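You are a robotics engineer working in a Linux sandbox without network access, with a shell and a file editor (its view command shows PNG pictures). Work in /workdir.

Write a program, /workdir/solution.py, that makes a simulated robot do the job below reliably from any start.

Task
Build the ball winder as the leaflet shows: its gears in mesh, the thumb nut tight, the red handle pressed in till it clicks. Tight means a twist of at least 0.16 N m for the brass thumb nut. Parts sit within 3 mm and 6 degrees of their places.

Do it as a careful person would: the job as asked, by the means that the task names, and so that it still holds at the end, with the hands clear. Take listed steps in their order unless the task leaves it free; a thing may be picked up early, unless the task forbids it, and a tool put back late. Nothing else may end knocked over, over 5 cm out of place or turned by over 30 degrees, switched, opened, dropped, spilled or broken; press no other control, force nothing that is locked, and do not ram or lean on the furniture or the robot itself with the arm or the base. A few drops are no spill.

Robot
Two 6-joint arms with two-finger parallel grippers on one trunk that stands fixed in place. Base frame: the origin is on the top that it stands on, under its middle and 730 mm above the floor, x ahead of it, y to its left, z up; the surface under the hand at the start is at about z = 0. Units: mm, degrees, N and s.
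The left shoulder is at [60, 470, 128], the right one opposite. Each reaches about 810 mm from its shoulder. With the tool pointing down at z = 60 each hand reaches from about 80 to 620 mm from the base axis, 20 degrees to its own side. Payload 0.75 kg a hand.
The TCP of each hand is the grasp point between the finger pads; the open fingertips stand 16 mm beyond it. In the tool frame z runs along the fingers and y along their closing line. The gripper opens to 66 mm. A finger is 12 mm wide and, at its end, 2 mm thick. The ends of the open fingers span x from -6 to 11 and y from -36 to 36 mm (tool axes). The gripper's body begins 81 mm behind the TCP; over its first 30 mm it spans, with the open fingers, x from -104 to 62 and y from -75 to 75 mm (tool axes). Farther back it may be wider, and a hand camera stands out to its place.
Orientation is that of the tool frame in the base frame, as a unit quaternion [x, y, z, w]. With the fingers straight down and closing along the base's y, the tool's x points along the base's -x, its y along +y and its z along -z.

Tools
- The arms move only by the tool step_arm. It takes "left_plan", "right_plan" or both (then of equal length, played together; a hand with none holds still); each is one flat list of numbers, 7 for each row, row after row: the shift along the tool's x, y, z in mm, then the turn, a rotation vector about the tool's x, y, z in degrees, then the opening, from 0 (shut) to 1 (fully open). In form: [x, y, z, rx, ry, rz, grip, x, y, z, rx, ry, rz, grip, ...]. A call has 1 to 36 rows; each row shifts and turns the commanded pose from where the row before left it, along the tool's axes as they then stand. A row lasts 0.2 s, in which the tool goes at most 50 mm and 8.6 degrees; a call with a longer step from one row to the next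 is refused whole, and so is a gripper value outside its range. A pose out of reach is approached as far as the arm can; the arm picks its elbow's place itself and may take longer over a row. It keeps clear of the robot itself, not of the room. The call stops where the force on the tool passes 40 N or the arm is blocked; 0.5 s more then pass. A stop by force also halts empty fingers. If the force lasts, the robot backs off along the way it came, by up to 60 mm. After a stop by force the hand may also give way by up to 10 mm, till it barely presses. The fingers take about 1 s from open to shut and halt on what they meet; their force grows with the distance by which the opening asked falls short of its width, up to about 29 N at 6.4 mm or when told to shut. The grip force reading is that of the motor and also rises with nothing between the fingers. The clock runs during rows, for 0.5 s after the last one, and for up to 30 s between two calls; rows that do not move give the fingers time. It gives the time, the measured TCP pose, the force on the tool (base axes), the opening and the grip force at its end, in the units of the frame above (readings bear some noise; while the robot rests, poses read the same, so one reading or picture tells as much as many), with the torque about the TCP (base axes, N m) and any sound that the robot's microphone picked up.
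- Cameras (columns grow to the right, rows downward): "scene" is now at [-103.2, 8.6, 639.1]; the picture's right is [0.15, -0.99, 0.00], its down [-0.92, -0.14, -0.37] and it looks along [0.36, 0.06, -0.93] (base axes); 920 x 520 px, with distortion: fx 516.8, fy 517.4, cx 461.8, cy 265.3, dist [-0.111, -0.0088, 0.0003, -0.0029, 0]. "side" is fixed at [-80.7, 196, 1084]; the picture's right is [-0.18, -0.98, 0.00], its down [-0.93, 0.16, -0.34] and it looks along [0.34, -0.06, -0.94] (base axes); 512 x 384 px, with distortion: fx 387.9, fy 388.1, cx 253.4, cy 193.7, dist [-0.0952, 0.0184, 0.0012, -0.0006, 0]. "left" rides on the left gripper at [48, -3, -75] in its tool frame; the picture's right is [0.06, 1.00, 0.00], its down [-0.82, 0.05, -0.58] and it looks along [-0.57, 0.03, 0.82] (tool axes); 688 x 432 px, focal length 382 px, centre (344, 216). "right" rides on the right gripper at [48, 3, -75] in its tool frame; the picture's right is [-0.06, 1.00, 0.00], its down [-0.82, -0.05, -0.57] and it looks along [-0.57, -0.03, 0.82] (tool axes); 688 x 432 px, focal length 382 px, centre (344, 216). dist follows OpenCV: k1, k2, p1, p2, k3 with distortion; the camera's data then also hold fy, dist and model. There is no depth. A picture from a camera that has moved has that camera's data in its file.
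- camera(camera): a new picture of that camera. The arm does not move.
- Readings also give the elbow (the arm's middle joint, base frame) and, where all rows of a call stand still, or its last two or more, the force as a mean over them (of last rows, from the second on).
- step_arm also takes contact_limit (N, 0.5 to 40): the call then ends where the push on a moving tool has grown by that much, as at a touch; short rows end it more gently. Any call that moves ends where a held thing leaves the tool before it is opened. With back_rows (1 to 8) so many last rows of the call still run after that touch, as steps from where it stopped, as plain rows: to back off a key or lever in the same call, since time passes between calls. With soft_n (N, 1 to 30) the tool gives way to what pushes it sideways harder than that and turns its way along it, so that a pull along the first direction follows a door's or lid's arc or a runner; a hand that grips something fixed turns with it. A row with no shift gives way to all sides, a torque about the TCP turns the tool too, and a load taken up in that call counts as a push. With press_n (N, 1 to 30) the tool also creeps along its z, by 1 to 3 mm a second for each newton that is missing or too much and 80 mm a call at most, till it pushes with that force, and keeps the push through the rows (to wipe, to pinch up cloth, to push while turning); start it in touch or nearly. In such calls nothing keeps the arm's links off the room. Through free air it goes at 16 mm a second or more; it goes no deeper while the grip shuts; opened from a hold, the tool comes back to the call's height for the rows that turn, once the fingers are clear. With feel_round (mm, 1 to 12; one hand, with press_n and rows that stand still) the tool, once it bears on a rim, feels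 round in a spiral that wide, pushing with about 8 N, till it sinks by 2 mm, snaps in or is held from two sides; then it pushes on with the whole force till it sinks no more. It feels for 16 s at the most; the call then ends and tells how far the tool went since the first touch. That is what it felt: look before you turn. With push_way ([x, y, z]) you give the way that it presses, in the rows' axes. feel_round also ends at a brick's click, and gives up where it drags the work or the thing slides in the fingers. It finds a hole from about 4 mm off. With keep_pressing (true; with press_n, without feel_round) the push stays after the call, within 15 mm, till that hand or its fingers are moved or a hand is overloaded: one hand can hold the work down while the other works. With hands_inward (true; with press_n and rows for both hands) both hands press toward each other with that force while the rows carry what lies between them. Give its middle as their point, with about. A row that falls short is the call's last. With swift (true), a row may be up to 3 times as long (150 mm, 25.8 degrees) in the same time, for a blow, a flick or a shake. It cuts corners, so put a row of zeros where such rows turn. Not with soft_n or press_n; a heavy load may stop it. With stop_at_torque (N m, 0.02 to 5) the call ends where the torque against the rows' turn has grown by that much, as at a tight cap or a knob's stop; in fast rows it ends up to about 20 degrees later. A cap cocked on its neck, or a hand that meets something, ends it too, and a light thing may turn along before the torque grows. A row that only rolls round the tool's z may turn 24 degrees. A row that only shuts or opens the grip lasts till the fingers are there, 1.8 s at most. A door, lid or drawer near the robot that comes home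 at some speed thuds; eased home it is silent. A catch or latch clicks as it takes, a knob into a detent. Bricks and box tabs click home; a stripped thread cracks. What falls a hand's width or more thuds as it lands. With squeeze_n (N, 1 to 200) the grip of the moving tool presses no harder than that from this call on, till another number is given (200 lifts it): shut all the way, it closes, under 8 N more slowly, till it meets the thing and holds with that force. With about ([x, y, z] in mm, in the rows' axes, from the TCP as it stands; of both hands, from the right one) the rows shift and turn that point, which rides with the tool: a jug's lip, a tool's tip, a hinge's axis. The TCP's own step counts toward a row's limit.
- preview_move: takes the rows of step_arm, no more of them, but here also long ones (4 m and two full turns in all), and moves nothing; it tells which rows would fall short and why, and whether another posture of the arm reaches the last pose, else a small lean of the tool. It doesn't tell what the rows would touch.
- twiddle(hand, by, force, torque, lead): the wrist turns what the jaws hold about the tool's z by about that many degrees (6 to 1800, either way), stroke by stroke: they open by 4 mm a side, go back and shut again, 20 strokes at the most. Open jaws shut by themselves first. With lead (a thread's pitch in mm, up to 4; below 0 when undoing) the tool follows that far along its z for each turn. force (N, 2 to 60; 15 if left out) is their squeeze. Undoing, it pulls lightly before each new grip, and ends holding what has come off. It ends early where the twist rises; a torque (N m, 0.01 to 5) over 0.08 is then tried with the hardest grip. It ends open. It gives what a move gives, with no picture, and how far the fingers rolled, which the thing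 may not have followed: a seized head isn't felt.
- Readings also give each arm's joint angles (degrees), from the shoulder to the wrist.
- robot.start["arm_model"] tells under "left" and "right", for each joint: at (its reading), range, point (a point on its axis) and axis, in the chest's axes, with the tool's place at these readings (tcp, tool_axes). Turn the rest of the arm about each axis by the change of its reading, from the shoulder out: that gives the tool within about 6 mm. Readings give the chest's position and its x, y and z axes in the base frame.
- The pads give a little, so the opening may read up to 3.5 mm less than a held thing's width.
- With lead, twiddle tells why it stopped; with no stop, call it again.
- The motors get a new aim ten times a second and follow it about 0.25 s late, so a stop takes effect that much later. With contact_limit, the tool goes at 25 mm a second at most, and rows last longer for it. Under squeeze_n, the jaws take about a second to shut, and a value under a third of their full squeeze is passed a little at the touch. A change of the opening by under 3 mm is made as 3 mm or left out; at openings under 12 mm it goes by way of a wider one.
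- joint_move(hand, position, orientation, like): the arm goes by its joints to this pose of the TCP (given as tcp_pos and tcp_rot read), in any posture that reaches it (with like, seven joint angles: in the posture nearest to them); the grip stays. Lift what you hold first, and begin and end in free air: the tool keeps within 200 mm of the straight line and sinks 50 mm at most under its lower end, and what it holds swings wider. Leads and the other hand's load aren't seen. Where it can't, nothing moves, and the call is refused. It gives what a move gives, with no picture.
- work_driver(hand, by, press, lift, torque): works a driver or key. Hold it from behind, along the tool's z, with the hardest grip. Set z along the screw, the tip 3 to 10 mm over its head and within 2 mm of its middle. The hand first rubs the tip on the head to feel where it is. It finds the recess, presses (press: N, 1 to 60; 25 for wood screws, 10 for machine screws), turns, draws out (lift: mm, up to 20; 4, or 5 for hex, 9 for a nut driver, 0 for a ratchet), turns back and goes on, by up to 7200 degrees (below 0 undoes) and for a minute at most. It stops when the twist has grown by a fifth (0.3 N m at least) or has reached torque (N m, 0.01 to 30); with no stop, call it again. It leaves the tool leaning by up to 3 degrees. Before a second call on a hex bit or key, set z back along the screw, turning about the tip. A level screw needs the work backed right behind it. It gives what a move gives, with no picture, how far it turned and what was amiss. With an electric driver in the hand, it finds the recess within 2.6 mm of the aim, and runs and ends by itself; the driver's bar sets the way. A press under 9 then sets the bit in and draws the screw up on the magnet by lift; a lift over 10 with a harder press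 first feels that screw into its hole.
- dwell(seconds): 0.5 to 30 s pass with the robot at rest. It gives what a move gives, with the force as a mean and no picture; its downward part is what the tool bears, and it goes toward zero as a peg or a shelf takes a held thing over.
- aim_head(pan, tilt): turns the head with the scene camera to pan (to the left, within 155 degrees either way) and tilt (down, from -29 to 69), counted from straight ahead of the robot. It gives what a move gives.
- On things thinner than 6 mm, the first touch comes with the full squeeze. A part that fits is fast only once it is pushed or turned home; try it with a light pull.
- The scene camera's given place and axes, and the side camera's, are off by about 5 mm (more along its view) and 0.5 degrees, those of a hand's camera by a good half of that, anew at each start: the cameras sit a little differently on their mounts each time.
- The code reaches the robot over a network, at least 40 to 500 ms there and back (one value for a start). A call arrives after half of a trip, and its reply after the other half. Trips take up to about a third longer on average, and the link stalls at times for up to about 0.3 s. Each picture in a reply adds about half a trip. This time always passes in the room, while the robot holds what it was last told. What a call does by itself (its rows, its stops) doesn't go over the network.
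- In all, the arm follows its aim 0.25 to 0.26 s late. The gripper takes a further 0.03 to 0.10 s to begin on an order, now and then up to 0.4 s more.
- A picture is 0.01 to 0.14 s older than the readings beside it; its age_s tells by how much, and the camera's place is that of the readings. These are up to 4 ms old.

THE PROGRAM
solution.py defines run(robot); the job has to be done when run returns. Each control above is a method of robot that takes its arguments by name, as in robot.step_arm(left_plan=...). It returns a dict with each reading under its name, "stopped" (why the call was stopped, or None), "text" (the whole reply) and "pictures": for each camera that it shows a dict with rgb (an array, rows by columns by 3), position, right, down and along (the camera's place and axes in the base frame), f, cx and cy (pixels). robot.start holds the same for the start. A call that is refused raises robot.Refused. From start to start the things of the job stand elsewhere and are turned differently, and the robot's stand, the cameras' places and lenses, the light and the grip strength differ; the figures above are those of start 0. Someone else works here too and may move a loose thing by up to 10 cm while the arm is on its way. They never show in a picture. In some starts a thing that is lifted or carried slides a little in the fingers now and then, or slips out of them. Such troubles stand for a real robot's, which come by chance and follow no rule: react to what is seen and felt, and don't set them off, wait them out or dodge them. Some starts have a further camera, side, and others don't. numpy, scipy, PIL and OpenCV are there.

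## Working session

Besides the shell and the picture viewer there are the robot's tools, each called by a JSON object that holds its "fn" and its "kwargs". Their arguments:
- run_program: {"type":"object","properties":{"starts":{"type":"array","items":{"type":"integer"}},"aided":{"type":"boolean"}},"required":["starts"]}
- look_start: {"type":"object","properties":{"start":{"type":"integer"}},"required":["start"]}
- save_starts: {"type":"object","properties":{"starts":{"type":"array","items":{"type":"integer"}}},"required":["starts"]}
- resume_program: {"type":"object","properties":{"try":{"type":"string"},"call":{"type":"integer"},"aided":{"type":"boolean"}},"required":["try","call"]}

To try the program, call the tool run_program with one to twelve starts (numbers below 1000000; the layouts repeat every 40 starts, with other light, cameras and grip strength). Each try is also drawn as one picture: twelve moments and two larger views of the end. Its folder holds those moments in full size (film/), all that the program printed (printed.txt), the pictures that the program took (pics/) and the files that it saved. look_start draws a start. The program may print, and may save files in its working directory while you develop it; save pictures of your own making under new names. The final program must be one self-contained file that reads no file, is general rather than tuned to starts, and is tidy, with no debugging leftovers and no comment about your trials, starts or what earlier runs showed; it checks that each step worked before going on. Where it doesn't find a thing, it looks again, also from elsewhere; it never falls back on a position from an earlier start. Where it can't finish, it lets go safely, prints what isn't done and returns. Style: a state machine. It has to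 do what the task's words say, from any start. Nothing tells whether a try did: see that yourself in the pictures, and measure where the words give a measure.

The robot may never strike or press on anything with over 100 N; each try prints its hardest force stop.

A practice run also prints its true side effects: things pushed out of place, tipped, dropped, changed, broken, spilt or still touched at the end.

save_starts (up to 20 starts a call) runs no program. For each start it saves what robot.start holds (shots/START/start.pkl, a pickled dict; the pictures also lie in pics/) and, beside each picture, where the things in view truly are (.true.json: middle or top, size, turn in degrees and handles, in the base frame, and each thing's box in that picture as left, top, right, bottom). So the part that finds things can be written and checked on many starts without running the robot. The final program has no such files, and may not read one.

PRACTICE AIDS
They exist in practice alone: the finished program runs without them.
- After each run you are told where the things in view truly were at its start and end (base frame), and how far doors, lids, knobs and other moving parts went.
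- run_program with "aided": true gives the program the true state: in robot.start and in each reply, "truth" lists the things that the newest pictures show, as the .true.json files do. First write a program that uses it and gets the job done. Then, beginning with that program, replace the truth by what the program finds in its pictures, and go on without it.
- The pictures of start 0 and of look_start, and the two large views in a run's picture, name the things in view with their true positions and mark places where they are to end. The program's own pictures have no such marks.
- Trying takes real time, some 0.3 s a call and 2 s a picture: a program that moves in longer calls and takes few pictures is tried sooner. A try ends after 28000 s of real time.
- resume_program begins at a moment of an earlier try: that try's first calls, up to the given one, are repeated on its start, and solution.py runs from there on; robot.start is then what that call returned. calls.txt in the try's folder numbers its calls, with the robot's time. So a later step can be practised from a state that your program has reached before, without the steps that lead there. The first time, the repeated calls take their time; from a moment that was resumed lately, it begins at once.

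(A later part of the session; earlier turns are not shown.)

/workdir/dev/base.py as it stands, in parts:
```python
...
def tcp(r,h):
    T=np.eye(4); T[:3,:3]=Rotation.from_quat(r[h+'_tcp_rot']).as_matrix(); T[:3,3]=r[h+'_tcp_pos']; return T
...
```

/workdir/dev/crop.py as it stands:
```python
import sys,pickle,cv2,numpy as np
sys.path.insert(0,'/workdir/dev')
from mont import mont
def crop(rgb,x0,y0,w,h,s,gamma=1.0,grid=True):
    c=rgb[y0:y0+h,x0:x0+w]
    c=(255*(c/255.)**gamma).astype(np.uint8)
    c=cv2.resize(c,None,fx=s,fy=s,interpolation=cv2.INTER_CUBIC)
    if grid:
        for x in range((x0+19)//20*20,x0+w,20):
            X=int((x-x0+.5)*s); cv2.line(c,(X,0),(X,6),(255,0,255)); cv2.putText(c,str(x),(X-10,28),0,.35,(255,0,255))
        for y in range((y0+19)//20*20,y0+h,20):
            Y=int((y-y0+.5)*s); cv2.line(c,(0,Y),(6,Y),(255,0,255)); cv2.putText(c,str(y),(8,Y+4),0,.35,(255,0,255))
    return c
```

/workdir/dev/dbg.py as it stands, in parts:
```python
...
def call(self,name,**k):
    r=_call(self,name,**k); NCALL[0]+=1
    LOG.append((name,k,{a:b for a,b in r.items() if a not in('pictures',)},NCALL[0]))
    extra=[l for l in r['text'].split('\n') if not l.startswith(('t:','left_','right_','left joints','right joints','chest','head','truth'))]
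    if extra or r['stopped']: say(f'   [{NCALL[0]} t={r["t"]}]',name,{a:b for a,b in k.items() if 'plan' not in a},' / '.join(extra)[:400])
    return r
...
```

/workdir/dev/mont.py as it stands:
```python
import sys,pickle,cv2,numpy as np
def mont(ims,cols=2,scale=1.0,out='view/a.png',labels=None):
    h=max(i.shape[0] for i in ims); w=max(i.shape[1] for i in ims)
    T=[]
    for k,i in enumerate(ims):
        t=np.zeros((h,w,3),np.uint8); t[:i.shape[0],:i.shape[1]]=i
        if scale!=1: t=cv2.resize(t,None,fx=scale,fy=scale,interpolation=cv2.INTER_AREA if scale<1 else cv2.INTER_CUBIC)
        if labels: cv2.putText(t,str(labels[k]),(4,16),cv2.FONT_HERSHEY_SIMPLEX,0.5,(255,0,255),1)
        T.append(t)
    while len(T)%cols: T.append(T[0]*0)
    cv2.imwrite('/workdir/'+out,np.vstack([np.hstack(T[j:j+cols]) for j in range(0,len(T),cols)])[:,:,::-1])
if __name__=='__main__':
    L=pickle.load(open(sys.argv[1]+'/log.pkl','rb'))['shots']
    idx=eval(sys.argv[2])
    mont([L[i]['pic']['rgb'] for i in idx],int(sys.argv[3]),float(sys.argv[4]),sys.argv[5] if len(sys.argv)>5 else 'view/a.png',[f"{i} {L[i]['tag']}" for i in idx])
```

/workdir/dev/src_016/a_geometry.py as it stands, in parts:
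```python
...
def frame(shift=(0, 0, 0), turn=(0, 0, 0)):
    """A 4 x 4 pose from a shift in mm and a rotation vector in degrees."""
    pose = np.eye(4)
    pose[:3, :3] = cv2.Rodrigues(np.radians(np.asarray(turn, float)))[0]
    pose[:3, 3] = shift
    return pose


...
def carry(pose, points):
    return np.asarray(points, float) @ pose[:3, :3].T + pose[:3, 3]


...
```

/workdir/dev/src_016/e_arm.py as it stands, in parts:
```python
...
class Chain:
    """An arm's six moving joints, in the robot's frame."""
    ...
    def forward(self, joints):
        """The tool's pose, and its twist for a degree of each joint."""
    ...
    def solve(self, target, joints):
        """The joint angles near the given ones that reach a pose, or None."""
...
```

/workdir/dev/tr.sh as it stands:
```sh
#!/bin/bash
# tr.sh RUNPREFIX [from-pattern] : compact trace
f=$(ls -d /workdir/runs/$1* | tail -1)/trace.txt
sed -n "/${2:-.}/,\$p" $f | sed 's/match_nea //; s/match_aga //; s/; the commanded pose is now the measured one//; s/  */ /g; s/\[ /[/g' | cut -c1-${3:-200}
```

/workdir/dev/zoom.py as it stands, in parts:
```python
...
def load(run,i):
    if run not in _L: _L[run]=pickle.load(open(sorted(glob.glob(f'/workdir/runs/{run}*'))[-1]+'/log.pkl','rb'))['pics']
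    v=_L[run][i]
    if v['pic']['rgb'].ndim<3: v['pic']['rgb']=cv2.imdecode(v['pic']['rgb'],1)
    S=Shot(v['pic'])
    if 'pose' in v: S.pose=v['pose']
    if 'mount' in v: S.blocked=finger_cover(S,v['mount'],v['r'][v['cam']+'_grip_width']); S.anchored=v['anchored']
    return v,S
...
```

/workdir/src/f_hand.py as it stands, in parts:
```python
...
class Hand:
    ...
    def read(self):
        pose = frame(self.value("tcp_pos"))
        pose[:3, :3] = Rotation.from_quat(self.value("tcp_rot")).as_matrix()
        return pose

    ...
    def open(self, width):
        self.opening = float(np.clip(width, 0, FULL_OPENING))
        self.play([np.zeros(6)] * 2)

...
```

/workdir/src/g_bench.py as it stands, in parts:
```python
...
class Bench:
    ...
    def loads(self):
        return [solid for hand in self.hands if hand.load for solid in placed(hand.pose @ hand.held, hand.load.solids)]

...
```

```bash
cd /workdir; sed -i "s/'chest','head','truth'))\]/'chest','head','truth','stops so far'))]/" dev/dbg.py; sed -i 's/| sed/| grep -v "{} stops so far: [0-9]*, the hardest at [0-9]* N$" | sed/' dev/tr.sh; dev/tr.sh 017_start6 "== approach .39" 170 | sed -n 1,100p
```

```text
== approach [39] t=69.4 real=91 spindle left
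 [41] pic 17 l d=3.0/0.2 at [-52.9 254.1 172.9] w 60.0
 spindle q0.76 [-55.9 257.7 9.2] tilt 0.1 yaw 0.1
 [42] settle 0x True [0.2 -0.9 -1.2]
 [43] pic 18 l d=0.3/0.1 at [-56.3 255.7 140.4] w 60.0
 spindle q0.74 [-55.9 257.3 9.8] tilt 0.1 yaw 0.0
== take [43] t=81.2 real=100 spindle left
 [46] settle 1x True [0.5 -0.3 0.4]
 [49] pic 19 l d=0.2/0.0 at [-55.7 255.3 144.4] w 36.7
 spindle q0.69 [-56.4 258.5 36.8] tilt 0.8 yaw 0.2
== route [49] t=88.6 real=108 spindle left
== align [49] t=88.6 real=108 spindle left
 [51] pic 20 l d=0.2/0.2 at [-0.1 44.9 216.6] w 36.7
 spindle q0.50 [-2. 45.5 108.3] tilt 0.4 yaw 39.6
 [53] pic 21 l d=0.1/0.0 at [2.1 42.4 205. ] w 36.7
 spindle q0.52 [0.8 43.5 96.5] tilt 0.1 yaw 39.8
 [58] settle 5x True [-0.3 0.6 -2.6]
== enter [58] t=100.9 real=122 spindle left
 [59] glide to [0. 45. 83.8] miss [-1. -3.3 5. ] [-0.8 0.2 0.2] F [3.8, -8.9, 19.9]
 [60] glide to [0. 45. 85.8] miss [-0.7 -3.4 3. ] [-0.9 -0. -0.1] F [2.4, -13.4, 20.0]
 [61] glide to [0. 45. 85.8] miss [-1.1 -2.7 2.9] [-0.7 0. -0.2] F [0.6, -11.0, 18.2]
 [62] glide to [0. 45. 85.7] miss [-1.1 -0.6 2.9] [-0.5 0.1 -0.2] F [0.5, -13.3, 23.4]
 [63] pic 22 l d=0.1/0.0 at [0.2 44.4 197.1] w 36.7
 spindle q0.51 [-2.1 45.1 88.9] tilt 0.6 yaw 39.8
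 [64 t=119.2] step_arm {'press_n': 6, 'feel_round': 4} the left tool went since the first touch: [10.9, 2.8, -0.9]
 [64] push (6,) {'feel_round': 4} tcp [11.2 47.3 196.3] tilt 1.5 F [-0.2, -1.0, 17.7] T [0.42, 0.23, -0.03]
 [65] pic 23 l d=0.1/0.0 at [11.1 47.3 196.3] w 36.5
 spindle q0.55 [8.3 53.6 89.4] tilt 3.0 yaw 40.4
 SETBACK the spindle does not go in
== recover [65] t=119.2 real=161 spindle left
 [67] pic 24 overview True [-0.2 0. 0. ]
 [68] pic 25 l d=0.1/0.1 at [11.8 48.4 205.5] w 36.5
 spindle q0.61 [8.7 57.1 98.8] tilt 4.3 yaw 40.3
== route [68] t=121.2 real=166 spindle left
== align [68] t=121.2 real=166 spindle left
 [70] pic 26 l d=0.1/0.0 at [1.4 40.5 203. ] w 36.5
 spindle q0.50 [-0.2 44.4 96. ] tilt 1.7 yaw 40.3
 [72] pic 27 l d=0.1/0.0 at [-0.1 43.9 203.2] w 36.5
 spindle q0.52 [-1.7 45. 96.2] tilt 0.3 yaw 39.6
 [73] settle 1x True [-0.1 0.6 1. ]
== enter [73] t=126.9 real=172 spindle left
 [74] glide to [-0. 45. 83.8] miss [0.8 0.1 0.7] [-0.2 -0.2 -0.2] F [1.0, -4.8, 5.3]
 [75] pic 28 l d=0.1/0.0 at [1.7 44.6 191.5] w 36.5
 spindle q0.50 [0.9 45. 84.5] tilt 0.4 yaw 39.8
== lower [75] t=128.7 real=175 spindle left
 [76] glide to [0. 45. 52.5] miss [-0.2 -0. 3.1] [-0.2 0.1 0.3] F [0.0, -3.0, 4.9]
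 [77] glide to [0. 45. 49.1] miss [0.2 0.2 0.6] [-0. -0.3 0. ] F [1.7, -2.0, 5.1]
 [78] glide to [0. 45. 49.7] miss [-0.2 0.1 -1.5] [0. 0.2 -0.3] F [-3.4, 13.6, -5.8]
 [79] glide to [0. 45. 37.] miss [0.1 -0.1 2. ] [-0.2 -0.2 0.4] F [2.6, -5.3, 10.8]
 [80] pic 29 l d=0.1/0.1 at [0.6 44.1 145.9] w 36.2
 spindle q0.68 [0.4 44.9 39.1] tilt 0.4 yaw 20.4
== release [80] t=135.1 real=188 spindle left
== verify [82] t=138.5 real=192 spindle left
 [83] pic 30 l d=0.0/0.1 at [-0.3 46.3 185.4] w 56.4
 spindle q0.64 [0.4 45. 39.7] tilt 0.3 yaw 20.4
== survey [83] t=138.5 real=193 crank wheel left
 [85] pic 31 overview True [-0.2 -0. 0. ]
 find_part crank wheel q0.81 [43.3 -222.4 8.8] tilt 0.2 yaw 3.5
 find_part thumb nut q0.89 [147.9 -218.4 9. ] tilt 0.0 yaw 0.0
 find_part handle q0.89 [78.2 215.2 16.3] tilt 84.8 yaw -0.6
 find_part yarn guide q0.96 [105.7 245.1 11.1] tilt 0.5 yaw -1.2
== choose [85] t=143.3 real=197 crank wheel left
 [88] pic 33 r d=5.3/2.7 at [-1.2 -79.2 187.6] w 66.0
 [90] pic 34 r d=1.8/0.9 at [-2.2 -28.9 187.4] w 66.0
 [92] pic 35 r d=1.3/0.6 at [21.3 -10.4 187.6] w 66.0
== approach [92] t=161.2 real=210 crank wheel right
 [94] pic 36 r d=0.7/0.3 at [44.3 -218.1 96.5] w 48.0
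 crank wheel q0.76 [43.1 -221.7 8.7] tilt 0.1 yaw 3.5
 [95] settle 0x True [-0. -0.1 -3. ]
 [96] pic 37 r d=0.2/0.0 at [44.2 -220. 64.8] w 48.0
 crank wheel q0.79 [42.9 -221.6 9. ] tilt 0.0 yaw 3.4
== take [96] t=167.9 real=216 crank wheel right
 [99] settle 1x True [0.5 0.3 0.5]
 [101 t=175.8] step_arm {} stopped in row 4 (right hand): the held thing left the tool
 SETBACK the crank wheel slipped out
== recover [101] t=175.8 real=224 crank wheel right
== survey [103] t=178.9 real=226 crank wheel right
 [105] pic 38 overview True [-0.2 -0. 0. ]
 find_part crank wheel q0.81 [42.2 -223.2 8.8] tilt 0.1 yaw 4.8
 find_part thumb nut q0.87 [147.9 -218.4 9. ] tilt 0.0 yaw 0.0
 find_part handle q0.90 [78. 215.1 16.5] tilt 85.0 yaw -0.5
 find_part yarn guide q0.96 [105.7 245.1 11. ] tilt 0.5 yaw -1.1
== search [105] t=182.8 real=230 crank wheel right
 [107] pic 39 r d=1.1/0.4 at [44.9 -227.7 131.4] w 66.0
 find_part crank wheel q0.81 [41.7 -222.7 8.3] tilt 0.3 yaw 5.0
== choose [107] t=190.9 real=236 crank wheel right
== approach [107] t=190.9 real=236 crank wheel right
 [109] pic 40 r d=0.2/0.1 at [40.6 -220.9 94.3] w 48.0
 crank wheel q0.78 [42.1 -222.4 8.6] tilt 0.2 yaw 4.8
 [110] settle 0x True [0.7 0. -0.3]
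 [111] pic 41 r d=0.1/0.0 at [42.5 -221.1 61.8] w 48.0
 crank wheel q0.76 [42.1 -222.5 8.9] tilt 0.1 yaw 4.8
== take [111] t=198.0 real=242 crank wheel right
 [113] settle 0x True [-0.8 -0. -0.4]
 [116] pic 42 r d=0.0/0.0 at [42.5 -221. 65.5] w 27.1
 crank wheel q0.78 [40.9 -223.9 34.6] tilt 0.5 yaw 5.3
== route [116] t=204.3 real=249 crank wheel right
== align [116] t=204.3 real=249 crank wheel right
 [118] pic 43 r d=0.6/0.1 at [3.4 -73.9 131.3] w 27.1
 crank wheel q0.74 [1.4 -76.3 100.4] tilt 0.4 yaw -15.5
```

```bash
cd /workdir; dev/tr.sh 017_start10 "== sight .337" 150 | grep -v find_part | sed -n 1,130p
```

```text
== sight [337] t=666.6 real=783 handle right
 [339] pic 84 r d=0.4/0.1 at [18.9 -114.2 141. ] w 17.4
 handle q0.77 [21.4 -109.8 75.5] tilt 4.7 yaw 38.8
 crank wheel q0.80 [-0. -74.9 39. ] tilt 0.1 yaw -89.7
 find_cran crank wheel q0.00 [-0. -74.9 39. ] tilt 0.1 yaw -89.7
 [341] pic 85 r d=0.3/0.1 at [0.4 -109.4 173.3] w 17.4
 crank wheel q0.68 [-0.1 -74.9 39. ] tilt 0.2 yaw 5.9
 find_cran crank wheel q0.00 [-0.1 -74.9 39. ] tilt 0.2 yaw 5.9
 [343] pic 86 r d=0.5/0.3 at [-32.2 -75.1 176.3] w 17.4
 crank wheel q0.71 [0.2 -74.4 38.9] tilt 0.2 yaw 6.3
 find_cran crank wheel q0.00 [0.2 -74.4 38.9] tilt 0.2 yaw 6.3
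 [346] pic 87 r d=0.7/0.4 at [26.8 -89.1 172.7] w 17.4
 crank wheel q0.65 [-0.4 -74.2 39. ] tilt 0.2 yaw 6.5
 find_cran crank wheel q0.70 [-0.4 -74.2 39. ] tilt 0.2 yaw -89.5
 SETBACK the handle's hole is not where it was
== recover [346] t=690.1 real=808 handle right
 [347] pic 88 overview True [-0.4 0.5 -0.2]
 [348] pic 89 r d=0.4/0.1 at [26.9 -89. 172.4] w 17.4
 handle q0.83 [38.6 -95.8 108.1] tilt 11.6 yaw 149.5
== route [348] t=690.1 real=811 handle right
== sight [348] t=690.1 real=811 handle right
 [350] pic 90 r d=0.3/0.1 at [9. -119.3 131.4] w 17.4
 handle q0.81 [9. -118.6 65.7] tilt 0.9 yaw 40.3
 crank wheel q0.70 [0. -74.6 39.2] tilt 0.2 yaw -89.6
 find_cran crank wheel q0.67 [0. -74.6 39.2] tilt 0.2 yaw -89.6
== peck [350] t=698.0 real=818 handle right
 [351] glide to [0.2 -111.6 56.6] miss [0.3 -0.4 0.4] [0.1 0. 0.1] F [-1.4, -11.3, 0.6]
 [352] glide to [0.2 -111.6 54.1] miss [-1. 0.7 -0. ] [-0. 0.1 0.1] F [0.5, -0.7, 5.1]
 [353] glide to [0.2 -111.6 54.1] miss [0.1 0.5 0.2] [-0. -0.1 0.2] F [-0.5, 2.3, 0.3]
 [353] settle 2x True [-0.4 0.3 -0.1]
 [354] glide to [0.2 -111.6 51.3] miss [-1.3 0.5 -0.8] [0.2 0.3 -0.3] F [-1.5, -0.7, 2.7]
 [355] glide to [0.2 -111.6 47.5] miss [0.1 -0.4 -0.1] [-0.1 -0. 0.1] F [-0.4, 1.8, 6.2]
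 [356] glide to [0.2 -111.6 44.3] miss [0.3 0.3 -0.1] [-0.1 -0. 0.2] F [0.5, 1.7, 5.1]
== press [356] t=706.5 real=829 handle right
 [357] glide to [0.2 -111.6 40.1] miss [0.2 0. 1.2] [0.1 -0.1 0.2] F [0.8, 1.7, 9.7]
 [358 t=710.1] step_arm {'press_n': 10, 'push_way': [0.2061524064946469, 0.005592999621205746, 0.9785039109026098]} stops so far: 5, the hardest at 47
 [358] push (10, 8) {'push_way': [0.2061524064946469, 0.005592999621205746, 0.9785039109026098]} tcp [1.5 -110.3 106.5] tilt 12.3 F [0.2, -0.8, 14.8] 
 [359 t=712.4] step_arm {'press_n': 16, 'push_way': [0.2130296520539597, 0.004225129141469936, 0.977036598920177]} heard: snap / stops so far: 5, the 
 [359] push (16, 8) {'push_way': [0.2130296520539597, 0.004225129141469936, 0.977036598920177]} tcp [2.4 -109.4 105.9] tilt 12.9 F [0.6, 0.7, 18.6] T 
 [360 t=714.3] step_arm {'press_n': 1} stops so far: 5, the hardest at 47 N
 [360] push (1, 6) {} tcp [0.7 -111.8 105.7] tilt 12.3 F [1.8, -1.4, 4.1] T [0.27, -0.13, 0.06]
== release [360] t=714.3 real=846 handle right
== verify [362] t=717.9 real=850 handle right
 [363] pic 91 r d=0.3/0.1 at [-10.6 -118.5 146. ] w 37.4
 handle q0.87 [0.3 -111.6 40.8] tilt 0.3 yaw 40.2
== survey [363] t=717.9 real=850 yarn guide right
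 [365] pic 92 overview True [-0.4 0.6 -0.2]
== choose [365] t=722.6 real=854 yarn guide right
== approach [365] t=722.6 real=854 yarn guide left
 [367] pic 93 l d=1.2/0.2 at [83.3 237.5 152. ] w 32.8
 yarn guide q0.62 [104.7 244.6 10.5] tilt 0.3 yaw 0.1
 match_loo yarn guide q0.63 [104.3 244.5 10.6] tilt 0.1 yaw -0.1
 [368] settle 0x True [0.8 0.7 -0.7]
 [369] pic 94 l d=0.4/0.1 at [99.6 245.3 94.6] w 32.8
 yarn guide q0.72 [103.9 244.7 10.9] tilt 0.1 yaw 1.8
== take [369] t=729.1 real=859 yarn guide left
 [374] settle 3x True [0.2 -0.1 1.2]
 [377] pic 95 l d=0.1/0.1 at [102.6 245.5 98.9] w 12.8
 yarn guide q0.62 [103.4 245.3 37.9] tilt 1.5 yaw 2.1
== route [377] t=738.6 real=867 yarn guide left
== sight [377] t=738.6 real=867 yarn guide left
 [379] pic 96 l d=0.5/0.1 at [2.4 137.1 111.9] w 12.5
 yarn guide q0.57 [4.3 136.5 51.1] tilt 2.6 yaw 0.3
== peck [379] t=741.8 real=871 yarn guide left
 [380] glide to [0. 120. 43.] miss [-0.7 -1.3 -1.8] [0.3 0.4 -0.5] F [-2.3, 12.5, -1.8]
 [381] glide to [0. 120. 40.5] miss [0.7 2.7 -2.3] [0.9 -0.2 0. ] F [1.2, -13.7, 0.2]
 [382] glide to [0. 120. 40.5] miss [-0.5 1.5 -1.3] [0.3 0.3 0.2] F [0.6, -14.3, -0.3]
 [383] glide to [0. 120. 40.5] miss [0.8 0.3 -0.6] [-0.1 -0.3 -0.3] F [2.9, -13.4, -1.4]
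 [384] glide to [0. 120. 40.5] miss [-1. 1.7 -0.6] [0.2 0.4 0.3] F [-0.7, 6.0, -4.6]
 [385] glide to [0. 120. 40.5] miss [0.3 0.6 0.2] [-0. -0.2 -0.1] F [-0.1, 9.1, -1.1]
 [386] glide to [0. 120. 40.5] miss [-1.5 0.5 0.8] [0.2 0.4 -0. ] F [-1.6, 11.1, -3.0]
 [386] settle 6x False [1.3 0.5 -1.1]
 [387] glide to [0. 120. 38.3] miss [0.9 0.9 -1. ] [-0.2 -0.2 -0. ] F [0.5, -2.4, 5.5]
 [388] glide to [0. 120. 34.2] miss [0.3 0.2 2.4] [-0.3 -0.1 -0. ] F [1.3, 1.6, 8.0]
 [389] glide to [0. 120. 33.6] miss [0.5 -0.1 2.9] [-0.3 -0.3 -0. ] F [-0.8, 5.1, 13.8]
 [390] glide to [0. 120. 33.6] miss [0.2 -0.6 2.8] [-0.4 -0.1 -0.2] F [-0.7, 3.2, 17.5]
 [391] glide to [0. 120. 46.4] miss [-1.9 2.5 -6.6] [1. 0.6 0.1] F [-1.0, 6.3, -4.6]
 [392] glide to [0. 120. 43.] miss [0.4 1.1 -5.1] [0.4 0. 0.1] F [1.7, -11.0, 1.8]
 [393] glide to [0. 120. 40.5] miss [-0.8 0.7 -2.7] [0.4 0. -0. ] F [1.8, -9.7, -1.1]
 [394] glide to [0. 120. 40.5] miss [-1.1 1. -3. ] [0.4 0.4 0.1] F [0.7, -11.9, -0.8]
 [395] glide to [0. 120. 40.5] miss [1.1 1.8 -0.4] [0.1 -0.2 -0.2] F [2.4, -13.0, -1.2]
 [396] glide to [0. 120. 40.5] miss [-1. 0.6 1.8] [0.1 0. 0.1] F [-0.5, 10.4, -3.7]
 [397] glide to [0. 120. 40.5] miss [0.4 0.5 0.3] [-0.1 0. 0.1] F [-0.5, -2.3, 5.9]
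 [398] glide to [0. 120. 40.5] miss [-0.1 1.4 -1.2] [0.3 0.1 -0. ] F [-0.6, 8.1, -0.9]
 [398] settle 6x False [0.4 1.4 1.2]
 [399] glide to [0. 120. 36.3] miss [0.6 0.3 1.2] [-0. -0.1 0.1] F [0.1, -1.9, 5.4]
 [400] glide to [0. 120. 34.5] miss [0.3 -0.4 1.7] [-0.1 -0.3 -0.4] F [-0.2, -0.3, 15.9]
 [401] glide to [0. 120. 33.2] miss [0.3 -0.9 2.9] [-0.5 -0.2 -0.2] F [-1.1, -1.4, 18.0]
 [402] glide to [0. 120. 45.] miss [-2.1 3.5 -5.6] [0.8 0.7 0.3] F [-0.2, 5.6, -5.9]
 [403] glide to [0. 120. 43.] miss [-0.7 -0.3 -1.6] [0.2 -0.1 -0.1] F [-1.4, 3.0, -4.5]
 [403] settle 0x True [0.5 -0.3 -1. ]
 [404] glide to [0. 120. 38.4] miss [-0.8 0.7 -0.5] [-0.1 0.3 0.1] F [0.0, -6.9, 3.1]
 [405] glide to [0. 120. 34.9] miss [0.5 0. 0.5] [0. -0.2 0. ] F [-0.7, 1.2, 7.3]
 [406] glide to [0. 120. 32.5] miss [-0.4 -0. -2.3] [0. 0.4 0.1] F [-1.2, -3.3, 5.0]
== press [406] t=777.3 real=911 yarn guide left
 [407] glide to [0. 120. 21.] miss [0. 0.2 -0.1] [0.1 -0.1 -0. ] F [0.3, -3.9, 5.7]
 [408 t=781.1] step_arm {'press_n': 10, 'push_way': [0.18492183361649267, -0.0075650887453306255, 0.98272411432924]} stops so far: 5, the hardest at 4
 [408] push (10, 8) {'push_way': [0.18492183361649267, -0.0075650887453306255, 0.98272411432924]} tcp [1.3 119.5 81.5] tilt 10.9 F [-0.6, -0.3, 12.9] 
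 [409 t=783.0] step_arm {'press_n': 1} stops so far: 5, the hardest at 47 N
 [409] push (1, 6) {} tcp [1.2 119.8 81.5] tilt 10.9 F [0.4, -0.1, 4.9] T [-0.73, -0.05, -0.08]
== release [409] t=783.0 real=921 yarn guide left
== verify [411] t=786.6 real=926 yarn guide left
 [412] pic 97 l d=0.4/0.1 at [-14.4 121.4 151.9] w 32.6
 yarn guide q0.69 [0.3 120.3 21.3] tilt 0.3 yaw 0.3
 match_loo yarn guide q0.69 [0. 120.1 21.3] tilt 0.4 yaw -6.7
 SETBACK the yarn guide's loop stands askew
== recover [412] t=786.6 real=926 yarn guide left
== survey [414] t=790.3 real=928 yarn guide left
 [416] pic 98 overview True [-0.4 0.7 -0.2]
== search [416] t=795.0 real=964 yarn guide left
 [418] pic 99 l d=0.8/0.1 at [-11.5 122.7 195. ] w 65.6
== choose [418] t=829.5 real=992 yarn guide left
== approach [418] t=829.5 real=992 yarn guide left
 [420] pic 100 l d=0.3/0.0 at [-18.6 121.9 164.2] w 32.6
 yarn guide q0.51 [0.2 120.4 27.1] tilt 0.8 yaw -3.8
 match_loo yarn guide q0.78 [-0. 120.4 21.1] tilt 0.2 yaw -1.2
 [421] settle 0x True [0.9 0.3 -2.3]
 [422] pic 101 l d=0.3/0.1 at [-5.5 120.7 106.7] w 32.6
 yarn guide q0.66 [0.4 120. 21.2] tilt 0.1 yaw -3.8
== take [422] t=843.3 real=1001 yarn guide left
 [424] settle 0x True [0.6 1. 1.2]
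== press [425] t=847.8 real=1004 yarn guide left
 [426] glide to [0. 120. 21.] miss [-0.2 1. 0.8] [0.4 0.1 -0.2] F [-0.6, 12.6, -1.7]
 [427 t=851.2] step_arm {'press_n': 10, 'push_way': [0.2084197219623522, -0.00913526652747657, 0.9779968130840753]} stops so far: 5, the hardest at 47
 [427] push (10, 8) {'push_way': [0.2084197219623522, -0.00913526652747657, 0.9779968130840753]} tcp [1.5 118.5 81.1] tilt 12.3 F [0.7, 6.9, 7.5] T [-
 [428 t=853.2] step_arm {'press_n': 1} stops so far: 5, the hardest at 47 N
 [428] push (1, 6) {} tcp [1.5 118.5 81.1] tilt 12.3 F [-0.2, 6.5, 6.2] T [0.06, -0.12, -0.11]
== release [428] t=853.2 real=1013 yarn guide left
== verify [430] t=856.6 real=1017 yarn guide left
 [431] pic 102 l d=0.1/0.0 at [-17.3 118.3 148.3] w 32.8
```

```bash
cd /workdir; cat dev/an_tau3.py | head -40; cat > dev/an_fr2.py <<'EOF'
exec(open('/workdir/dev/base.py').read())
def series(run,side):
    D=pickle.load(open(sorted(glob.glob(f'/workdir/runs/{run}*'))[-1]+'/log.pkl','rb'))
    st=pickle.loads(next(iter(D['check'].values())))['start']; ch=Chain(st['arm_model'][side],st)
    states=sorted(D['check']); out=[]
    cmd=tcp(st,side); aim=np.array(st[side+'_joint angles'])[ch.used]; aim=ch.solve(cmd,aim)
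    for name,k,r,n in D['log']:
        if name!='step_arm' or side+'_plan' not in k: continue
        rows=np.array(k[side+'_plan']).reshape(-1,7); T=tcp(r,side); q=ch.solve(T,np.array(r[side+'_joint angles'])[ch.used])
        for row in rows:
            cmd=cmd@frame(row[:3],row[3:6]); a=ch.solve(cmd,aim); aim=aim if a is None else a
        reset=bool(r['stopped']) or 'press_n' in k
        if reset: cmd=T; aim=q
        J=ch.forward(q)[1]; W=np.r_[T[:3,:3].T@r[side+'_force']/1000,T[:3,:3].T@r[side+'_torque']*np.pi/180]
        tau=-J.T@W*180/np.pi
        out.append(dict(n=n,aim=aim,q=q,tau=tau,reset=reset,state=[s for c,s in states if c<n][-1],rows=len(rows),T=T,J=J,ch=ch))
    return out
if __name__=='__main__' and len(sys.argv)>1:
    S=series(sys.argv[1],sys.argv[2]); lo,hi=int(sys.argv[3]),int(sys.argv[4])
    for a,b in zip(S,S[1:]):
        if lo<=b['n']<=hi: print(b['n'],b['state'][:4],b['rows'],'daim',(b['aim']-a['aim'])[[0,1,2,4]],'dq',(b['q']-a['q'])[[0,1,2,4]],'lag',(b['aim']-b['q'])[[0,1,2,4]],'tau',b['tau'][[0,1,2,4]])
EOF
python dev/an_fr2.py 017_start10 left 366 407
```

```text
exec(open('/workdir/dev/base.py').read())
L=pickle.load(open(f'runs/008_start0/log.pkl','rb'))['log']
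C=Chain(start(0)['arm_model']['right'],start(0)); cmd=tcp(start(0),'right')
for i,(n,k,r) in enumerate(L):
    if n!='step_arm': continue
    rows=np.reshape(k.get('right_plan',[]),(-1,7))
    for row in rows: cmd=nudged(cmd,row[:6])
    T=tcp(r,'right')
    if i>len(L)-10: print(i,len(rows),{a:b for a,b in k.items() if 'plan' not in a},r['t'],'pos',T[:3,3],'cmd',cmd[:3,3],'rot off',cmd[:3,:3]@turn_of(inverse(cmd)@T),r['right_joint angles'],r['right_force'],r['right_torque'])
366 choo 16 daim [ 60.49  25.51  -0.95 -29.67] dq [ 62.58  25.59  -1.48 -29.47] lag [ 0.11  0.85 -0.61  0.48] tau [ 0.42 -1.   -4.16 -2.2 ]
368 choo 4 daim [ -5.42   5.22   7.24 -11.8 ] dq [ -5.42   5.     6.33 -11.55] lag [0.11 1.07 0.29 0.24] tau [-0.41  1.59  2.05  0.2 ]
370 take 2 daim [ 0.65  0.37 -1.    0.8 ] dq [ 0.37  0.49 -0.24  0.46] lag [ 0.38  0.95 -0.48  0.58] tau [ 0.63 -0.86 -3.94 -1.78]
371 take 4 daim [-0.95  2.58  2.64 -5.07] dq [-0.62  2.36  1.82 -4.58] lag [0.05 1.17 0.34 0.09] tau [0.06 1.44 1.75 0.11]
372 take 2 daim [-0.09  0.21  0.02 -0.04] dq [-0.    0.38  0.16 -0.27] lag [-0.04  1.01  0.19  0.32] tau [-0.    0.99  0.86  0.02]
373 take 2 daim [-0.09 -1.13 -0.95  0.67] dq [-0.26  0.   -0.22  0.37] lag [ 0.12 -0.13 -0.54  0.62] tau [-0.35 -1.48 -1.29  0.04]
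374 take 2 daim [ 0.41 -0.27  0.5  -0.58] dq [ 0.37  0.1  -0.08 -0.14] lag [ 0.17 -0.5   0.04  0.17] tau [ 0.07 -0.8   1.09  0.81]
375 take 2 daim [0. 0. 0. 0.] dq [0. 0. 0. 0.] lag [ 0.17 -0.5   0.04  0.17] tau [0.25 0.08 0.92 0.37]
376 take 4 daim [-0.29 -3.12 -3.44  6.54] dq [ 0.13 -3.05 -2.64  5.81] lag [-0.26 -0.56 -0.76  0.9 ] tau [-0.25 -2.43 -2.23  0.19]
378 sigh 10 daim [ 23.85  12.7  -15.19   8.2 ] dq [ 23.73  10.87 -15.65   8.48] lag [-0.14  1.26 -0.29  0.62] tau [0.25 1.81 1.83 0.02]
380 peck 4 daim [ 0.18  3.72 -3.99  0.06] dq [ 0.08  4.18 -3.71  0.02] lag [-0.03  0.8  -0.58  0.67] tau [ 0.07 -0.68 -4.17 -2.2 ]
381 peck 2 daim [ 0.11 -1.81  1.58 -0.58] dq [0.17 0.06 0.62 0.04] lag [-0.09 -1.07  0.38  0.05] tau [-0.55  0.19  4.14  2.45]
382 peck 2 daim [-0.3  -0.38  0.16 -0.52] dq [-0.17 -0.29  0.13 -0.39] lag [-0.22 -1.15  0.41 -0.08] tau [-0.83 -0.05  4.11  2.51]
383 peck 2 daim [ 0.35 -0.08  0.03 -0.13] dq [ 0.16 -0.23  0.25 -0.51] lag [-0.03 -1.    0.18  0.3 ] tau [ 0.09 -0.5   3.6   2.35]
384 peck 2 daim [-0.29  1.05 -1.02  0.82] dq [-0.17  0.06 -0.17  0.51] lag [-0.15 -0.01 -0.67  0.61] tau [ 0.12 -1.58 -2.88 -0.88]
385 peck 2 daim [ 0.36  0.65 -0.05 -0.57] dq [ 0.19 -0.08  0.03 -0.2 ] lag [ 0.01  0.72 -0.74  0.25] tau [ 0.74 -1.   -3.51 -2.16]
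386 peck 2 daim [-0.31  0.21 -0.08  0.5 ] dq [-0.09  0.16 -0.42  0.5 ] lag [-0.2   0.77 -0.4   0.24] tau [ 0.22 -1.13 -4.09 -1.95]
387 peck 4 daim [ 0.17  0.19  1.38 -1.25] dq [-0.03 -0.02  0.94 -1.28] lag [-0.01  0.98  0.04  0.27] tau [0.03 1.81 1.98 0.17]
388 peck 4 daim [ 0.15  0.52  0.05 -0.25] dq [ 0.08  0.07  0.03 -0.2 ] lag [0.06 1.43 0.06 0.22] tau [ 0.63  2.72  1.53 -0.53]
389 peck 4 daim [-0.18  0.5   0.08 -0.16] dq [ 0.07  0.06 -0.04 -0.01] lag [-0.18  1.88  0.18  0.07] tau [ 0.13  4.67  1.81 -1.38]
390 peck 4 daim [-0.18  0.45  0.13 -0.16] dq [-0.04  0.01  0.02 -0.15] lag [-0.32  2.32  0.29  0.05] tau [-0.    6.1   3.43 -1.  ]
391 peck 4 daim [-0.06 -2.04 -2.02  2.68] dq [-0.13  0.28 -1.2   2.3 ] lag [-0.25  0.   -0.52  0.43] tau [ 0.06 -1.57 -2.96 -0.93]
392 peck 2 daim [ 1.16 -0.58  1.39 -1.16] dq [ 0.87 -0.05  0.79 -1.13] lag [ 0.04 -0.52  0.08  0.4 ] tau [-0.17  0.67  3.71  1.87]
393 peck 2 daim [ 0.06 -0.34  0.07 -0.03] dq [ 0.19  0.05 -0.04  0.02] lag [-0.09 -0.91  0.19  0.35] tau [-0.12  0.03  2.98  2.11]
394 peck 2 daim [-0.37 -0.38  0.11 -0.05] dq [-0.2  -0.01  0.01 -0.02] lag [-0.27 -1.28  0.29  0.32] tau [-0.66 -0.02  3.5   2.3 ]
395 peck 2 daim [ 0.3  -0.37  0.09 -0.03] dq [ 0.01 -0.58  0.34 -0.14] lag [ 0.02 -1.07  0.04  0.43] tau [-0.09 -0.3   3.65  2.4 ]
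396 peck 2 daim [ 0.05  1.46 -1.05  0.55] dq [ 0.19 -0.   -0.49  0.53] lag [-0.12  0.39 -0.53  0.44] tau [ 0.49 -1.34 -3.99 -1.75]
397 peck 2 daim [-0.38  0.44  1.04 -0.87] dq [-0.23 -0.01  0.31 -0.55] lag [-0.27  0.85  0.2   0.13] tau [-0.31  2.03  2.1   0.2 ]
398 peck 2 daim [ 0.33  0.22 -0.52  0.56] dq [ 0.02  0.31 -0.1   0.24] lag [ 0.04  0.77 -0.22  0.45] tau [ 0.33 -0.24 -2.5  -1.29]
399 peck 4 daim [ 0.07  0.26  0.9  -1.3 ] dq [ 0.02  0.08  0.3  -0.7 ] lag [ 0.08  0.95  0.38 -0.15] tau [-0.04  1.78  1.8   0.08]
400 peck 4 daim [ 0.05  0.32  0.33 -0.47] dq [ 0.2   0.1   0.17 -0.38] lag [-0.06  1.17  0.54 -0.24] tau [-0.1   5.6   4.09 -0.34]
401 peck 4 daim [-0.39  0.32  0.29 -0.31] dq [-0.11 -0.17  0.22 -0.39] lag [-0.34  1.66  0.62 -0.16] tau [-0.58  6.57  5.16  0.06]
402 peck 4 daim [-0.05 -1.93 -1.94  2.58] dq [-0.2  -0.02 -0.79  2.05] lag [-0.2  -0.25 -0.53  0.37] tau [ 0.31 -2.05 -3.09 -0.8 ]
403 peck 2 daim [-1.56 -0.22 -0.66 -0.52] dq [-1.39  0.05 -0.84 -0.11] lag [-0.37 -0.51 -0.36 -0.04] tau [-0.27 -2.08 -2.55 -0.93]
404 peck 4 daim [-0.16  0.59  1.46 -0.78] dq [-0.26 -0.04  0.73 -0.9 ] lag [-0.26  0.12  0.37  0.08] tau [-0.56  1.05  2.72  1.07]
405 peck 4 daim [ 0.35  1.38  0.29 -0.5 ] dq [ 0.2   0.36  0.1  -0.37] lag [-0.12  1.14  0.55 -0.06] tau [-0.16  2.55  1.45 -0.4 ]
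406 peck 4 daim [-0.33  0.23  0.44 -0.57] dq [-0.27  0.46  0.41 -0.85] lag [-0.18  0.91  0.58  0.22] tau [-0.66  1.92  2.29  0.55]
407 pres 4 daim [ 0.43  0.72  1.13 -1.74] dq [ 0.23  0.78  0.93 -1.59] lag [0.02 0.86 0.79 0.07] tau [-0.17  2.18  2.69  0.64]
```

```bash
cd /workdir; cat > dev/an_fr3.py <<'EOF'
import sys; A=sys.argv[1:]; sys.argv=['x']
exec(open('/workdir/dev/an_fr2.py').read())
for run in A:
  for side in ('left','right'):
    S=series(run,side); out={j:[] for j in (0,1,2,3,4,5)}
    for j in out:
        last=None
        for a,b in zip(S,S[1:]):
            dq=(b['q']-a['q'])[j]
            if b['reset'] or b['state'] in('enter','lower','press','screw','tighten'): last=None; continue
            if last is not None and np.linalg.norm(b['T'][:3,3]-last[2])>45: last=None
            if abs(dq)>0.3 and np.linalg.norm(b['T'][:3,3]-a['T'][:3,3])<45:
                lag=(b['aim']-b['q'])[j]; s=np.sign(dq)
                reach=np.linalg.norm((carry(b['T'],(0,0,-100))-b['ch'].points[0])[:2])
                if last is not None and last[0]!=s: out[j].append((s*(lag-last[1])/2,reach))
                last=(s,lag,b['T'][:3,3])
    row=f'{run} {side[0]}'
    for j,v in out.items():
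        v=np.array(v).reshape(-1,2)
        row+=f' | J{j+1} n{len(v)} {np.median(v[:,0]):.2f}' if len(v) else f' | J{j+1} -'
    v=np.array(out[1]); o=np.argsort(v[:,1])
    print(row,' J2:',' '.join(f'{r:.0f}:{f:.2f}' for f,r in v[o][::1+len(v)//9]))
EOF
python dev/an_fr3.py 016_start1 016_start2 016_start3 016_start4 017_start2 017_start3 017_start6 017_start10 2>&1 | cut -c1-230
```

```text
016_start1 l | J1 n3 0.03 | J2 n5 0.83 | J3 n6 0.47 | J4 n9 0.09 | J5 n8 0.07 | J6 n6 0.05  J2: 197:0.49 275:0.64 407:0.83 408:0.99 526:1.24
016_start1 r | J1 n8 0.10 | J2 n4 1.02 | J3 n8 0.45 | J4 n8 0.13 | J5 n9 0.29 | J6 n8 0.10  J2: 289:0.99 322:1.05 405:0.87 415:1.30
016_start2 l | J1 - | J2 n5 1.11 | J3 n9 0.42 | J4 n15 0.05 | J5 n12 0.09 | J6 n14 0.14  J2: 227:0.68 360:1.11 455:1.15 512:1.05 564:1.18
016_start2 r | J1 n5 0.07 | J2 n7 1.01 | J3 n13 0.38 | J4 n15 0.10 | J5 n13 0.13 | J6 n14 0.07  J2: 323:1.08 410:1.01 414:1.04 423:0.31 427:0.98 431:1.01 463:1.08
016_start3 l | J1 n8 0.09 | J2 n7 0.60 | J3 n10 0.46 | J4 n18 0.07 | J5 n15 0.13 | J6 n19 0.09  J2: 161:0.29 236:0.56 272:0.60 334:0.79 334:0.29 335:0.67 459:1.05
016_start3 r | J1 n3 0.13 | J2 n5 1.12 | J3 n8 0.39 | J4 n8 0.13 | J5 n4 0.25 | J6 n7 0.10  J2: 312:1.10 390:1.11 423:1.14 463:1.12 466:1.28
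016_start4 l | J1 n5 0.11 | J2 n5 1.09 | J3 n10 0.36 | J4 n8 0.08 | J5 n17 0.20 | J6 n10 0.07  J2: 231:0.78 277:0.87 378:1.18 413:1.32 504:1.09
016_start4 r | J1 n7 0.09 | J2 n8 1.20 | J3 n17 0.31 | J4 n25 0.07 | J5 n23 0.11 | J6 n14 0.13  J2: 261:0.84 362:0.99 406:1.09 412:1.23 470:1.17 507:1.34 507:1.26 509:1.33
017_start2 l | J1 n3 0.07 | J2 n10 1.04 | J3 n18 0.39 | J4 n26 0.11 | J5 n22 0.13 | J6 n27 0.10  J2: 225:0.57 358:1.00 455:1.08 525:1.04 530:1.20
017_start2 r | J1 n1 0.13 | J2 n4 1.20 | J3 n5 0.34 | J4 n9 0.09 | J5 n6 0.22 | J6 n5 0.02  J2: 321:1.03 436:1.26 438:1.21 478:1.19
017_start3 l | J1 n7 0.08 | J2 n8 0.59 | J3 n10 0.43 | J4 n17 0.07 | J5 n14 0.15 | J6 n16 0.05  J2: 162:0.31 162:0.39 164:0.46 234:0.47 258:0.71 409:1.00 451:0.99 460:1.07
017_start3 r | J1 n2 0.11 | J2 n4 1.18 | J3 n11 0.23 | J4 n12 0.05 | J5 n8 0.11 | J6 n13 0.04  J2: 314:1.15 420:1.21 430:0.97 466:1.29
017_start6 l | J1 n2 -0.04 | J2 n10 0.99 | J3 n17 0.46 | J4 n7 0.14 | J5 n17 0.21 | J6 n8 0.09  J2: 191:0.85 260:0.83 329:0.95 411:1.08 510:1.30
017_start6 r | J1 - | J2 n3 0.94 | J3 n8 0.35 | J4 n14 0.06 | J5 n9 0.10 | J6 n7 0.13  J2: 305:0.90 363:1.04 427:0.94
017_start10 l | J1 n10 0.10 | J2 n16 1.13 | J3 n27 0.39 | J4 n34 0.03 | J5 n28 0.15 | J6 n29 0.09  J2: 208:0.71 300:0.94 376:0.92 451:1.17 560:1.69 566:-0.95 571:1.08 573:1.22
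017_start10 r | J1 n1 -0.02 | J2 n4 1.20 | J3 n7 0.38 | J4 n11 0.08 | J5 n11 0.11 | J6 n7 0.02  J2: 219:0.90 516:1.24 517:1.16 517:1.29
```

```bash
cd /workdir; dev/tr.sh 017_start3 "== align .133" 130 | grep -v "settle\|^ *.[0-9]*. pic" | sed -n 1,110p | cut -c1-120
```

```text
== align [133] t=193.3 real=237 thumb nut right
 thumb nut q0.61 [-0.8 -75.9 101.1] tilt 0.7 yaw -20.3
 thumb nut q0.73 [0.2 -74. 90.1] tilt 0.8 yaw -19.7
== enter [138] t=200.3 real=246 thumb nut right
 [139] glide to [-0. -74.6 76. ] miss [0.3 0.4 1.5] [-0.1 0. 0.2] F [-0.1, 1.8, 4.5]
 thumb nut q0.87 [0.3 -74.2 77.3] tilt 0.2 yaw -19.8
== screw [140] t=202.0 real=249 thumb nut right
 [141] roll 120 Tz 0.02 j6 156.0 F [0.1, 2.4, 3.9]
 thumb nut q0.66 [0.4 -74.8 76.4] tilt 1.0 yaw -20.0
 [147] roll 230 Tz 0.03 j6 157.0 F [2.6, 8.2, -1.7]
 [153] roll 210 Tz 0.04 j6 158.0 F [1.7, 9.4, -1.0]
 [158] roll 220 Tz 0.08 j6 157.0 F [1.5, 7.0, 1.0]
 thumb nut q0.67 [-0.4 -74.7 74.6] tilt 0.9 yaw -20.0
 [166] roll 210 Tz 0.1 j6 158.0 F [-1.1, -6.7, 1.6]
 [172] roll 230 Tz 0.1 j6 158.0 F [2.1, 3.0, 2.9]
 [178] roll 210 Tz 0.01 j6 158.0 F [-2.2, -7.5, -4.9]
 thumb nut q0.58 [-0.1 -74.8 72. ] tilt 0.1 yaw -20.0
 [184] roll 220 Tz -0.01 j6 158.0 F [1.8, 9.7, 0.7]
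 [191] roll 0 Tz -0.02 j6 -71.0 F [-0.1, 3.5, 0.7]
 [193] roll -10 Tz 0.01 j6 -81.0 F [0.2, 5.4, -2.2]
 [195] roll 230 Tz 0.03 j6 148.0 F [3.2, 9.5, 1.8]
 thumb nut q0.57 [-0.1 -74.8 70.4] tilt 0.1 yaw -20.0
 [201] roll 0 Tz 0.04 j6 -81.0 F [2.0, 8.3, 1.8]
 [203] roll -0 Tz 0.0 j6 -81.0 F [-0.8, -2.1, -1.2]
 [205] roll 0 Tz 0.01 j6 -81.0 F [0.5, -1.8, 0.3]
 [207] roll -0 Tz 0.02 j6 -81.0 F [-1.1, -2.8, -1.4]
 [209] roll 0 Tz 0.03 j6 -81.0 F [-0.7, -2.4, 0.1]
 [211] roll -0 Tz 0.04 j6 -81.0 F [-0.8, -1.8, -1.9]
 thumb nut q0.63 [-0.2 -74.8 70.5] tilt 0.1 yaw -20.0
 [214] roll 0 Tz 0.03 j6 -81.0 F [-0.2, -1.6, -0.4]
 [216] roll -0 Tz 0.05 j6 -81.0 F [-0.6, -2.6, -1.0]
 [218] roll 0 Tz 0.0 j6 -81.0 F [-1.6, -2.3, -0.7]
 [220] roll -0 Tz 0.03 j6 -81.0 F [0.1, -1.9, -0.8]
 [222] roll 0 Tz 0.02 j6 -81.0 F [-0.6, -2.6, 0.2]
 [224] roll -0 Tz 0.02 j6 -81.0 F [-1.7, -8.7, -3.4]
 thumb nut q0.67 [-0.1 -74.7 70.5] tilt 0.1 yaw -20.0
 [227] roll 0 Tz 0.0 j6 -81.0 F [1.1, 4.2, 2.9]
 [229] roll -0 Tz 0.01 j6 -81.0 F [0.2, -1.1, -0.8]
 [231] roll 0 Tz 0.03 j6 -81.0 F [-0.2, -1.5, -0.4]
 [233] roll -0 Tz 0.02 j6 -81.0 F [-1.7, -2.4, -1.2]
 [235] roll 0 Tz 0.01 j6 -81.0 F [-1.1, -1.9, 1.0]
 [237] roll -0 Tz 0.04 j6 -81.0 F [-1.2, -2.1, -1.2]
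 thumb nut q0.60 [-0.2 -74.8 70.5] tilt 0.0 yaw -20.0
 [240] roll 0 Tz 0.03 j6 -81.0 F [-0.1, -1.7, -0.1]
 [242] roll -0 Tz 0.01 j6 -81.0 F [-1.1, -2.5, -1.8]
 [244] roll 0 Tz -0.03 j6 -81.0 F [-0.1, -2.4, 0.6]
 [246] roll -0 Tz -0.01 j6 -81.0 F [-0.4, -1.8, -0.8]
 [248] roll 0 Tz 0.04 j6 -81.0 F [-0.6, -2.8, 0.1]
 [250] roll -0 Tz 0.04 j6 -81.0 F [-1.2, -8.6, -2.8]
 thumb nut q0.63 [-0.2 -74.8 70.4] tilt 0.1 yaw -20.0
 [253] roll 0 Tz -0.05 j6 -81.0 F [0.6, 4.4, 1.6]
 [255] roll -0 Tz -0.01 j6 -81.0 F [-0.9, -3.5, -2.1]
 [257] roll 0 Tz 0.01 j6 -81.0 F [-0.7, -1.5, 0.2]
 [259] roll -0 Tz 0.01 j6 -81.0 F [-0.5, -2.4, -1.4]
 SETBACK the thumb nut does not run down
== recover [260] t=405.3 real=517 thumb nut right
== survey [262] t=408.4 real=519 thumb nut right
 find_part thumb nut q0.85 [-0.4 -74.5 72.2] tilt 0.1 yaw 0.0
 find_part handle q0.71 [38.1 337.7 6.3] tilt 72.9 yaw 1.7
 find_part yarn guide q0.89 [105.3 246. 10.8] tilt 0.5 yaw -0.5
== search [265] t=417.7 real=527 thumb nut right
 find_part thumb nut q0.55 [-0.8 -73.8 69.3] tilt 0.4 yaw -0.0
== choose [267] t=426.0 real=533 thumb nut right
== approach [267] t=426.0 real=533 thumb nut right
 thumb nut q0.69 [-0. -73.6 69.3] tilt 0.4 yaw 0.0
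 thumb nut q0.64 [-0.1 -73.5 69.4] tilt 0.4 yaw 0.0
== take [271] t=433.4 real=539 thumb nut right
== screw [276] t=439.9 real=544 thumb nut right
 [277] roll 150 Tz 0.06 j6 152.0 F [0.9, -1.8, -3.8]
 thumb nut q0.51 [0.2 -74.4 71. ] tilt 0.1 yaw 0.0
 [283] roll 0 Tz 0.01 j6 -77.0 F [2.8, 11.1, -0.5]
 [285] roll -10 Tz -0.06 j6 -86.0 F [1.5, 4.9, -4.9]
 [287] roll 10 Tz 0.11 j6 -77.0 F [1.8, 6.8, -0.4]
 [289] roll -10 Tz -0.01 j6 -87.0 F [-0.2, 0.9, -5.6]
 [291] roll 10 Tz 0.04 j6 -77.0 F [2.8, 10.5, -0.1]
 [293] roll -10 Tz -0.04 j6 -87.0 F [0.5, 5.5, -4.2]
 thumb nut q0.56 [0.3 -74.2 70.6] tilt 0.2 yaw 0.0
 [296] roll 10 Tz 0.02 j6 -77.0 F [2.3, 10.2, 0.7]
 [298] roll -10 Tz -0.04 j6 -87.0 F [0.9, 0.9, -4.7]
 [300] roll 10 Tz 0.08 j6 -77.0 F [1.8, 11.7, 0.3]
 [302] roll -10 Tz 0.0 j6 -87.0 F [1.1, 5.9, -3.9]
 [304] roll 10 Tz 0.05 j6 -77.0 F [2.3, 8.0, 0.3]
 [306] roll -10 Tz 0.0 j6 -87.0 F [1.4, 11.9, -2.5]
 thumb nut q0.66 [0.5 -74.3 71. ] tilt 0.7 yaw 0.0
 [310] roll 10 Tz 0.03 j6 -78.0 F [2.2, 7.5, -3.3]
 [312] roll -80 Tz -0.04 j6 -157.0 F [1.0, 4.3, -4.7]
 [314] roll 50 Tz 0.05 j6 -108.0 F [0.8, 6.6, -6.0]
 [316] roll -50 Tz 0.0 j6 -157.0 F [0.2, 9.4, -3.7]
 [318 t=505.6] step_arm {'stop_at_torque': 0.12} stopped in row 3 (right hand): the torque grew by the amount asked
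 [318] roll 50 Tz -0.11 j6 -142.0 F [-0.7, -2.1, -0.5]
 [320] roll -10 Tz -0.01 j6 -153.0 F [-2.1, -7.2, -2.4]
 thumb nut q0.76 [0. -74.6 70.2] tilt 0.1 yaw 0.0
== tighten [322] t=509.7 real=632 thumb nut right
 [323] roll 5 Tz 0.17 j6 -148.0 F [1.4, 3.2, 1.7]
 [324] roll 5 Tz 0.33 j6 -144.0 F [0.3, -2.1, -0.6]
 [325] roll 5 Tz 0.39 j6 -139.0 F [0.3, -1.8, 1.1]
== release [325] t=514.0 real=640 thumb nut right
== verify [327] t=517.1 real=643 thumb nut right
 thumb nut q0.73 [0.4 -74.7 70.3] tilt 0.0 yaw -13.4
 crank wheel q0.65 [-0.2 -75.2 38.8] tilt 0.3 yaw 10.5
 find_cran crank wheel q0.00 [-0.2 -75.2 38.8] tilt 0.3 yaw 10.5
 crank wheel q0.74 [0. -75. 38.8] tilt 0.2 yaw -1.3
 find_cran crank wheel q0.00 [0. -75. 38.8] tilt 0.2 yaw -1.3
 crank wheel q0.75 [-0.3 -74.8 38.9] tilt 0.6 yaw -1.2
 find_cran crank wheel q0.00 [-0.3 -74.8 38.9] tilt 0.6 yaw -1.2
== survey [335] t=538.8 real=657 handle right
 find_part handle q0.68 [39.3 340. 3.4] tilt 72.9 yaw 1.9
 find_part yarn guide q0.96 [105.2 246.4 10.8] tilt 0.4 yaw -1.1
== choose [337] t=546.9 real=663 handle right
== approach [337] t=546.9 real=665 handle left
```

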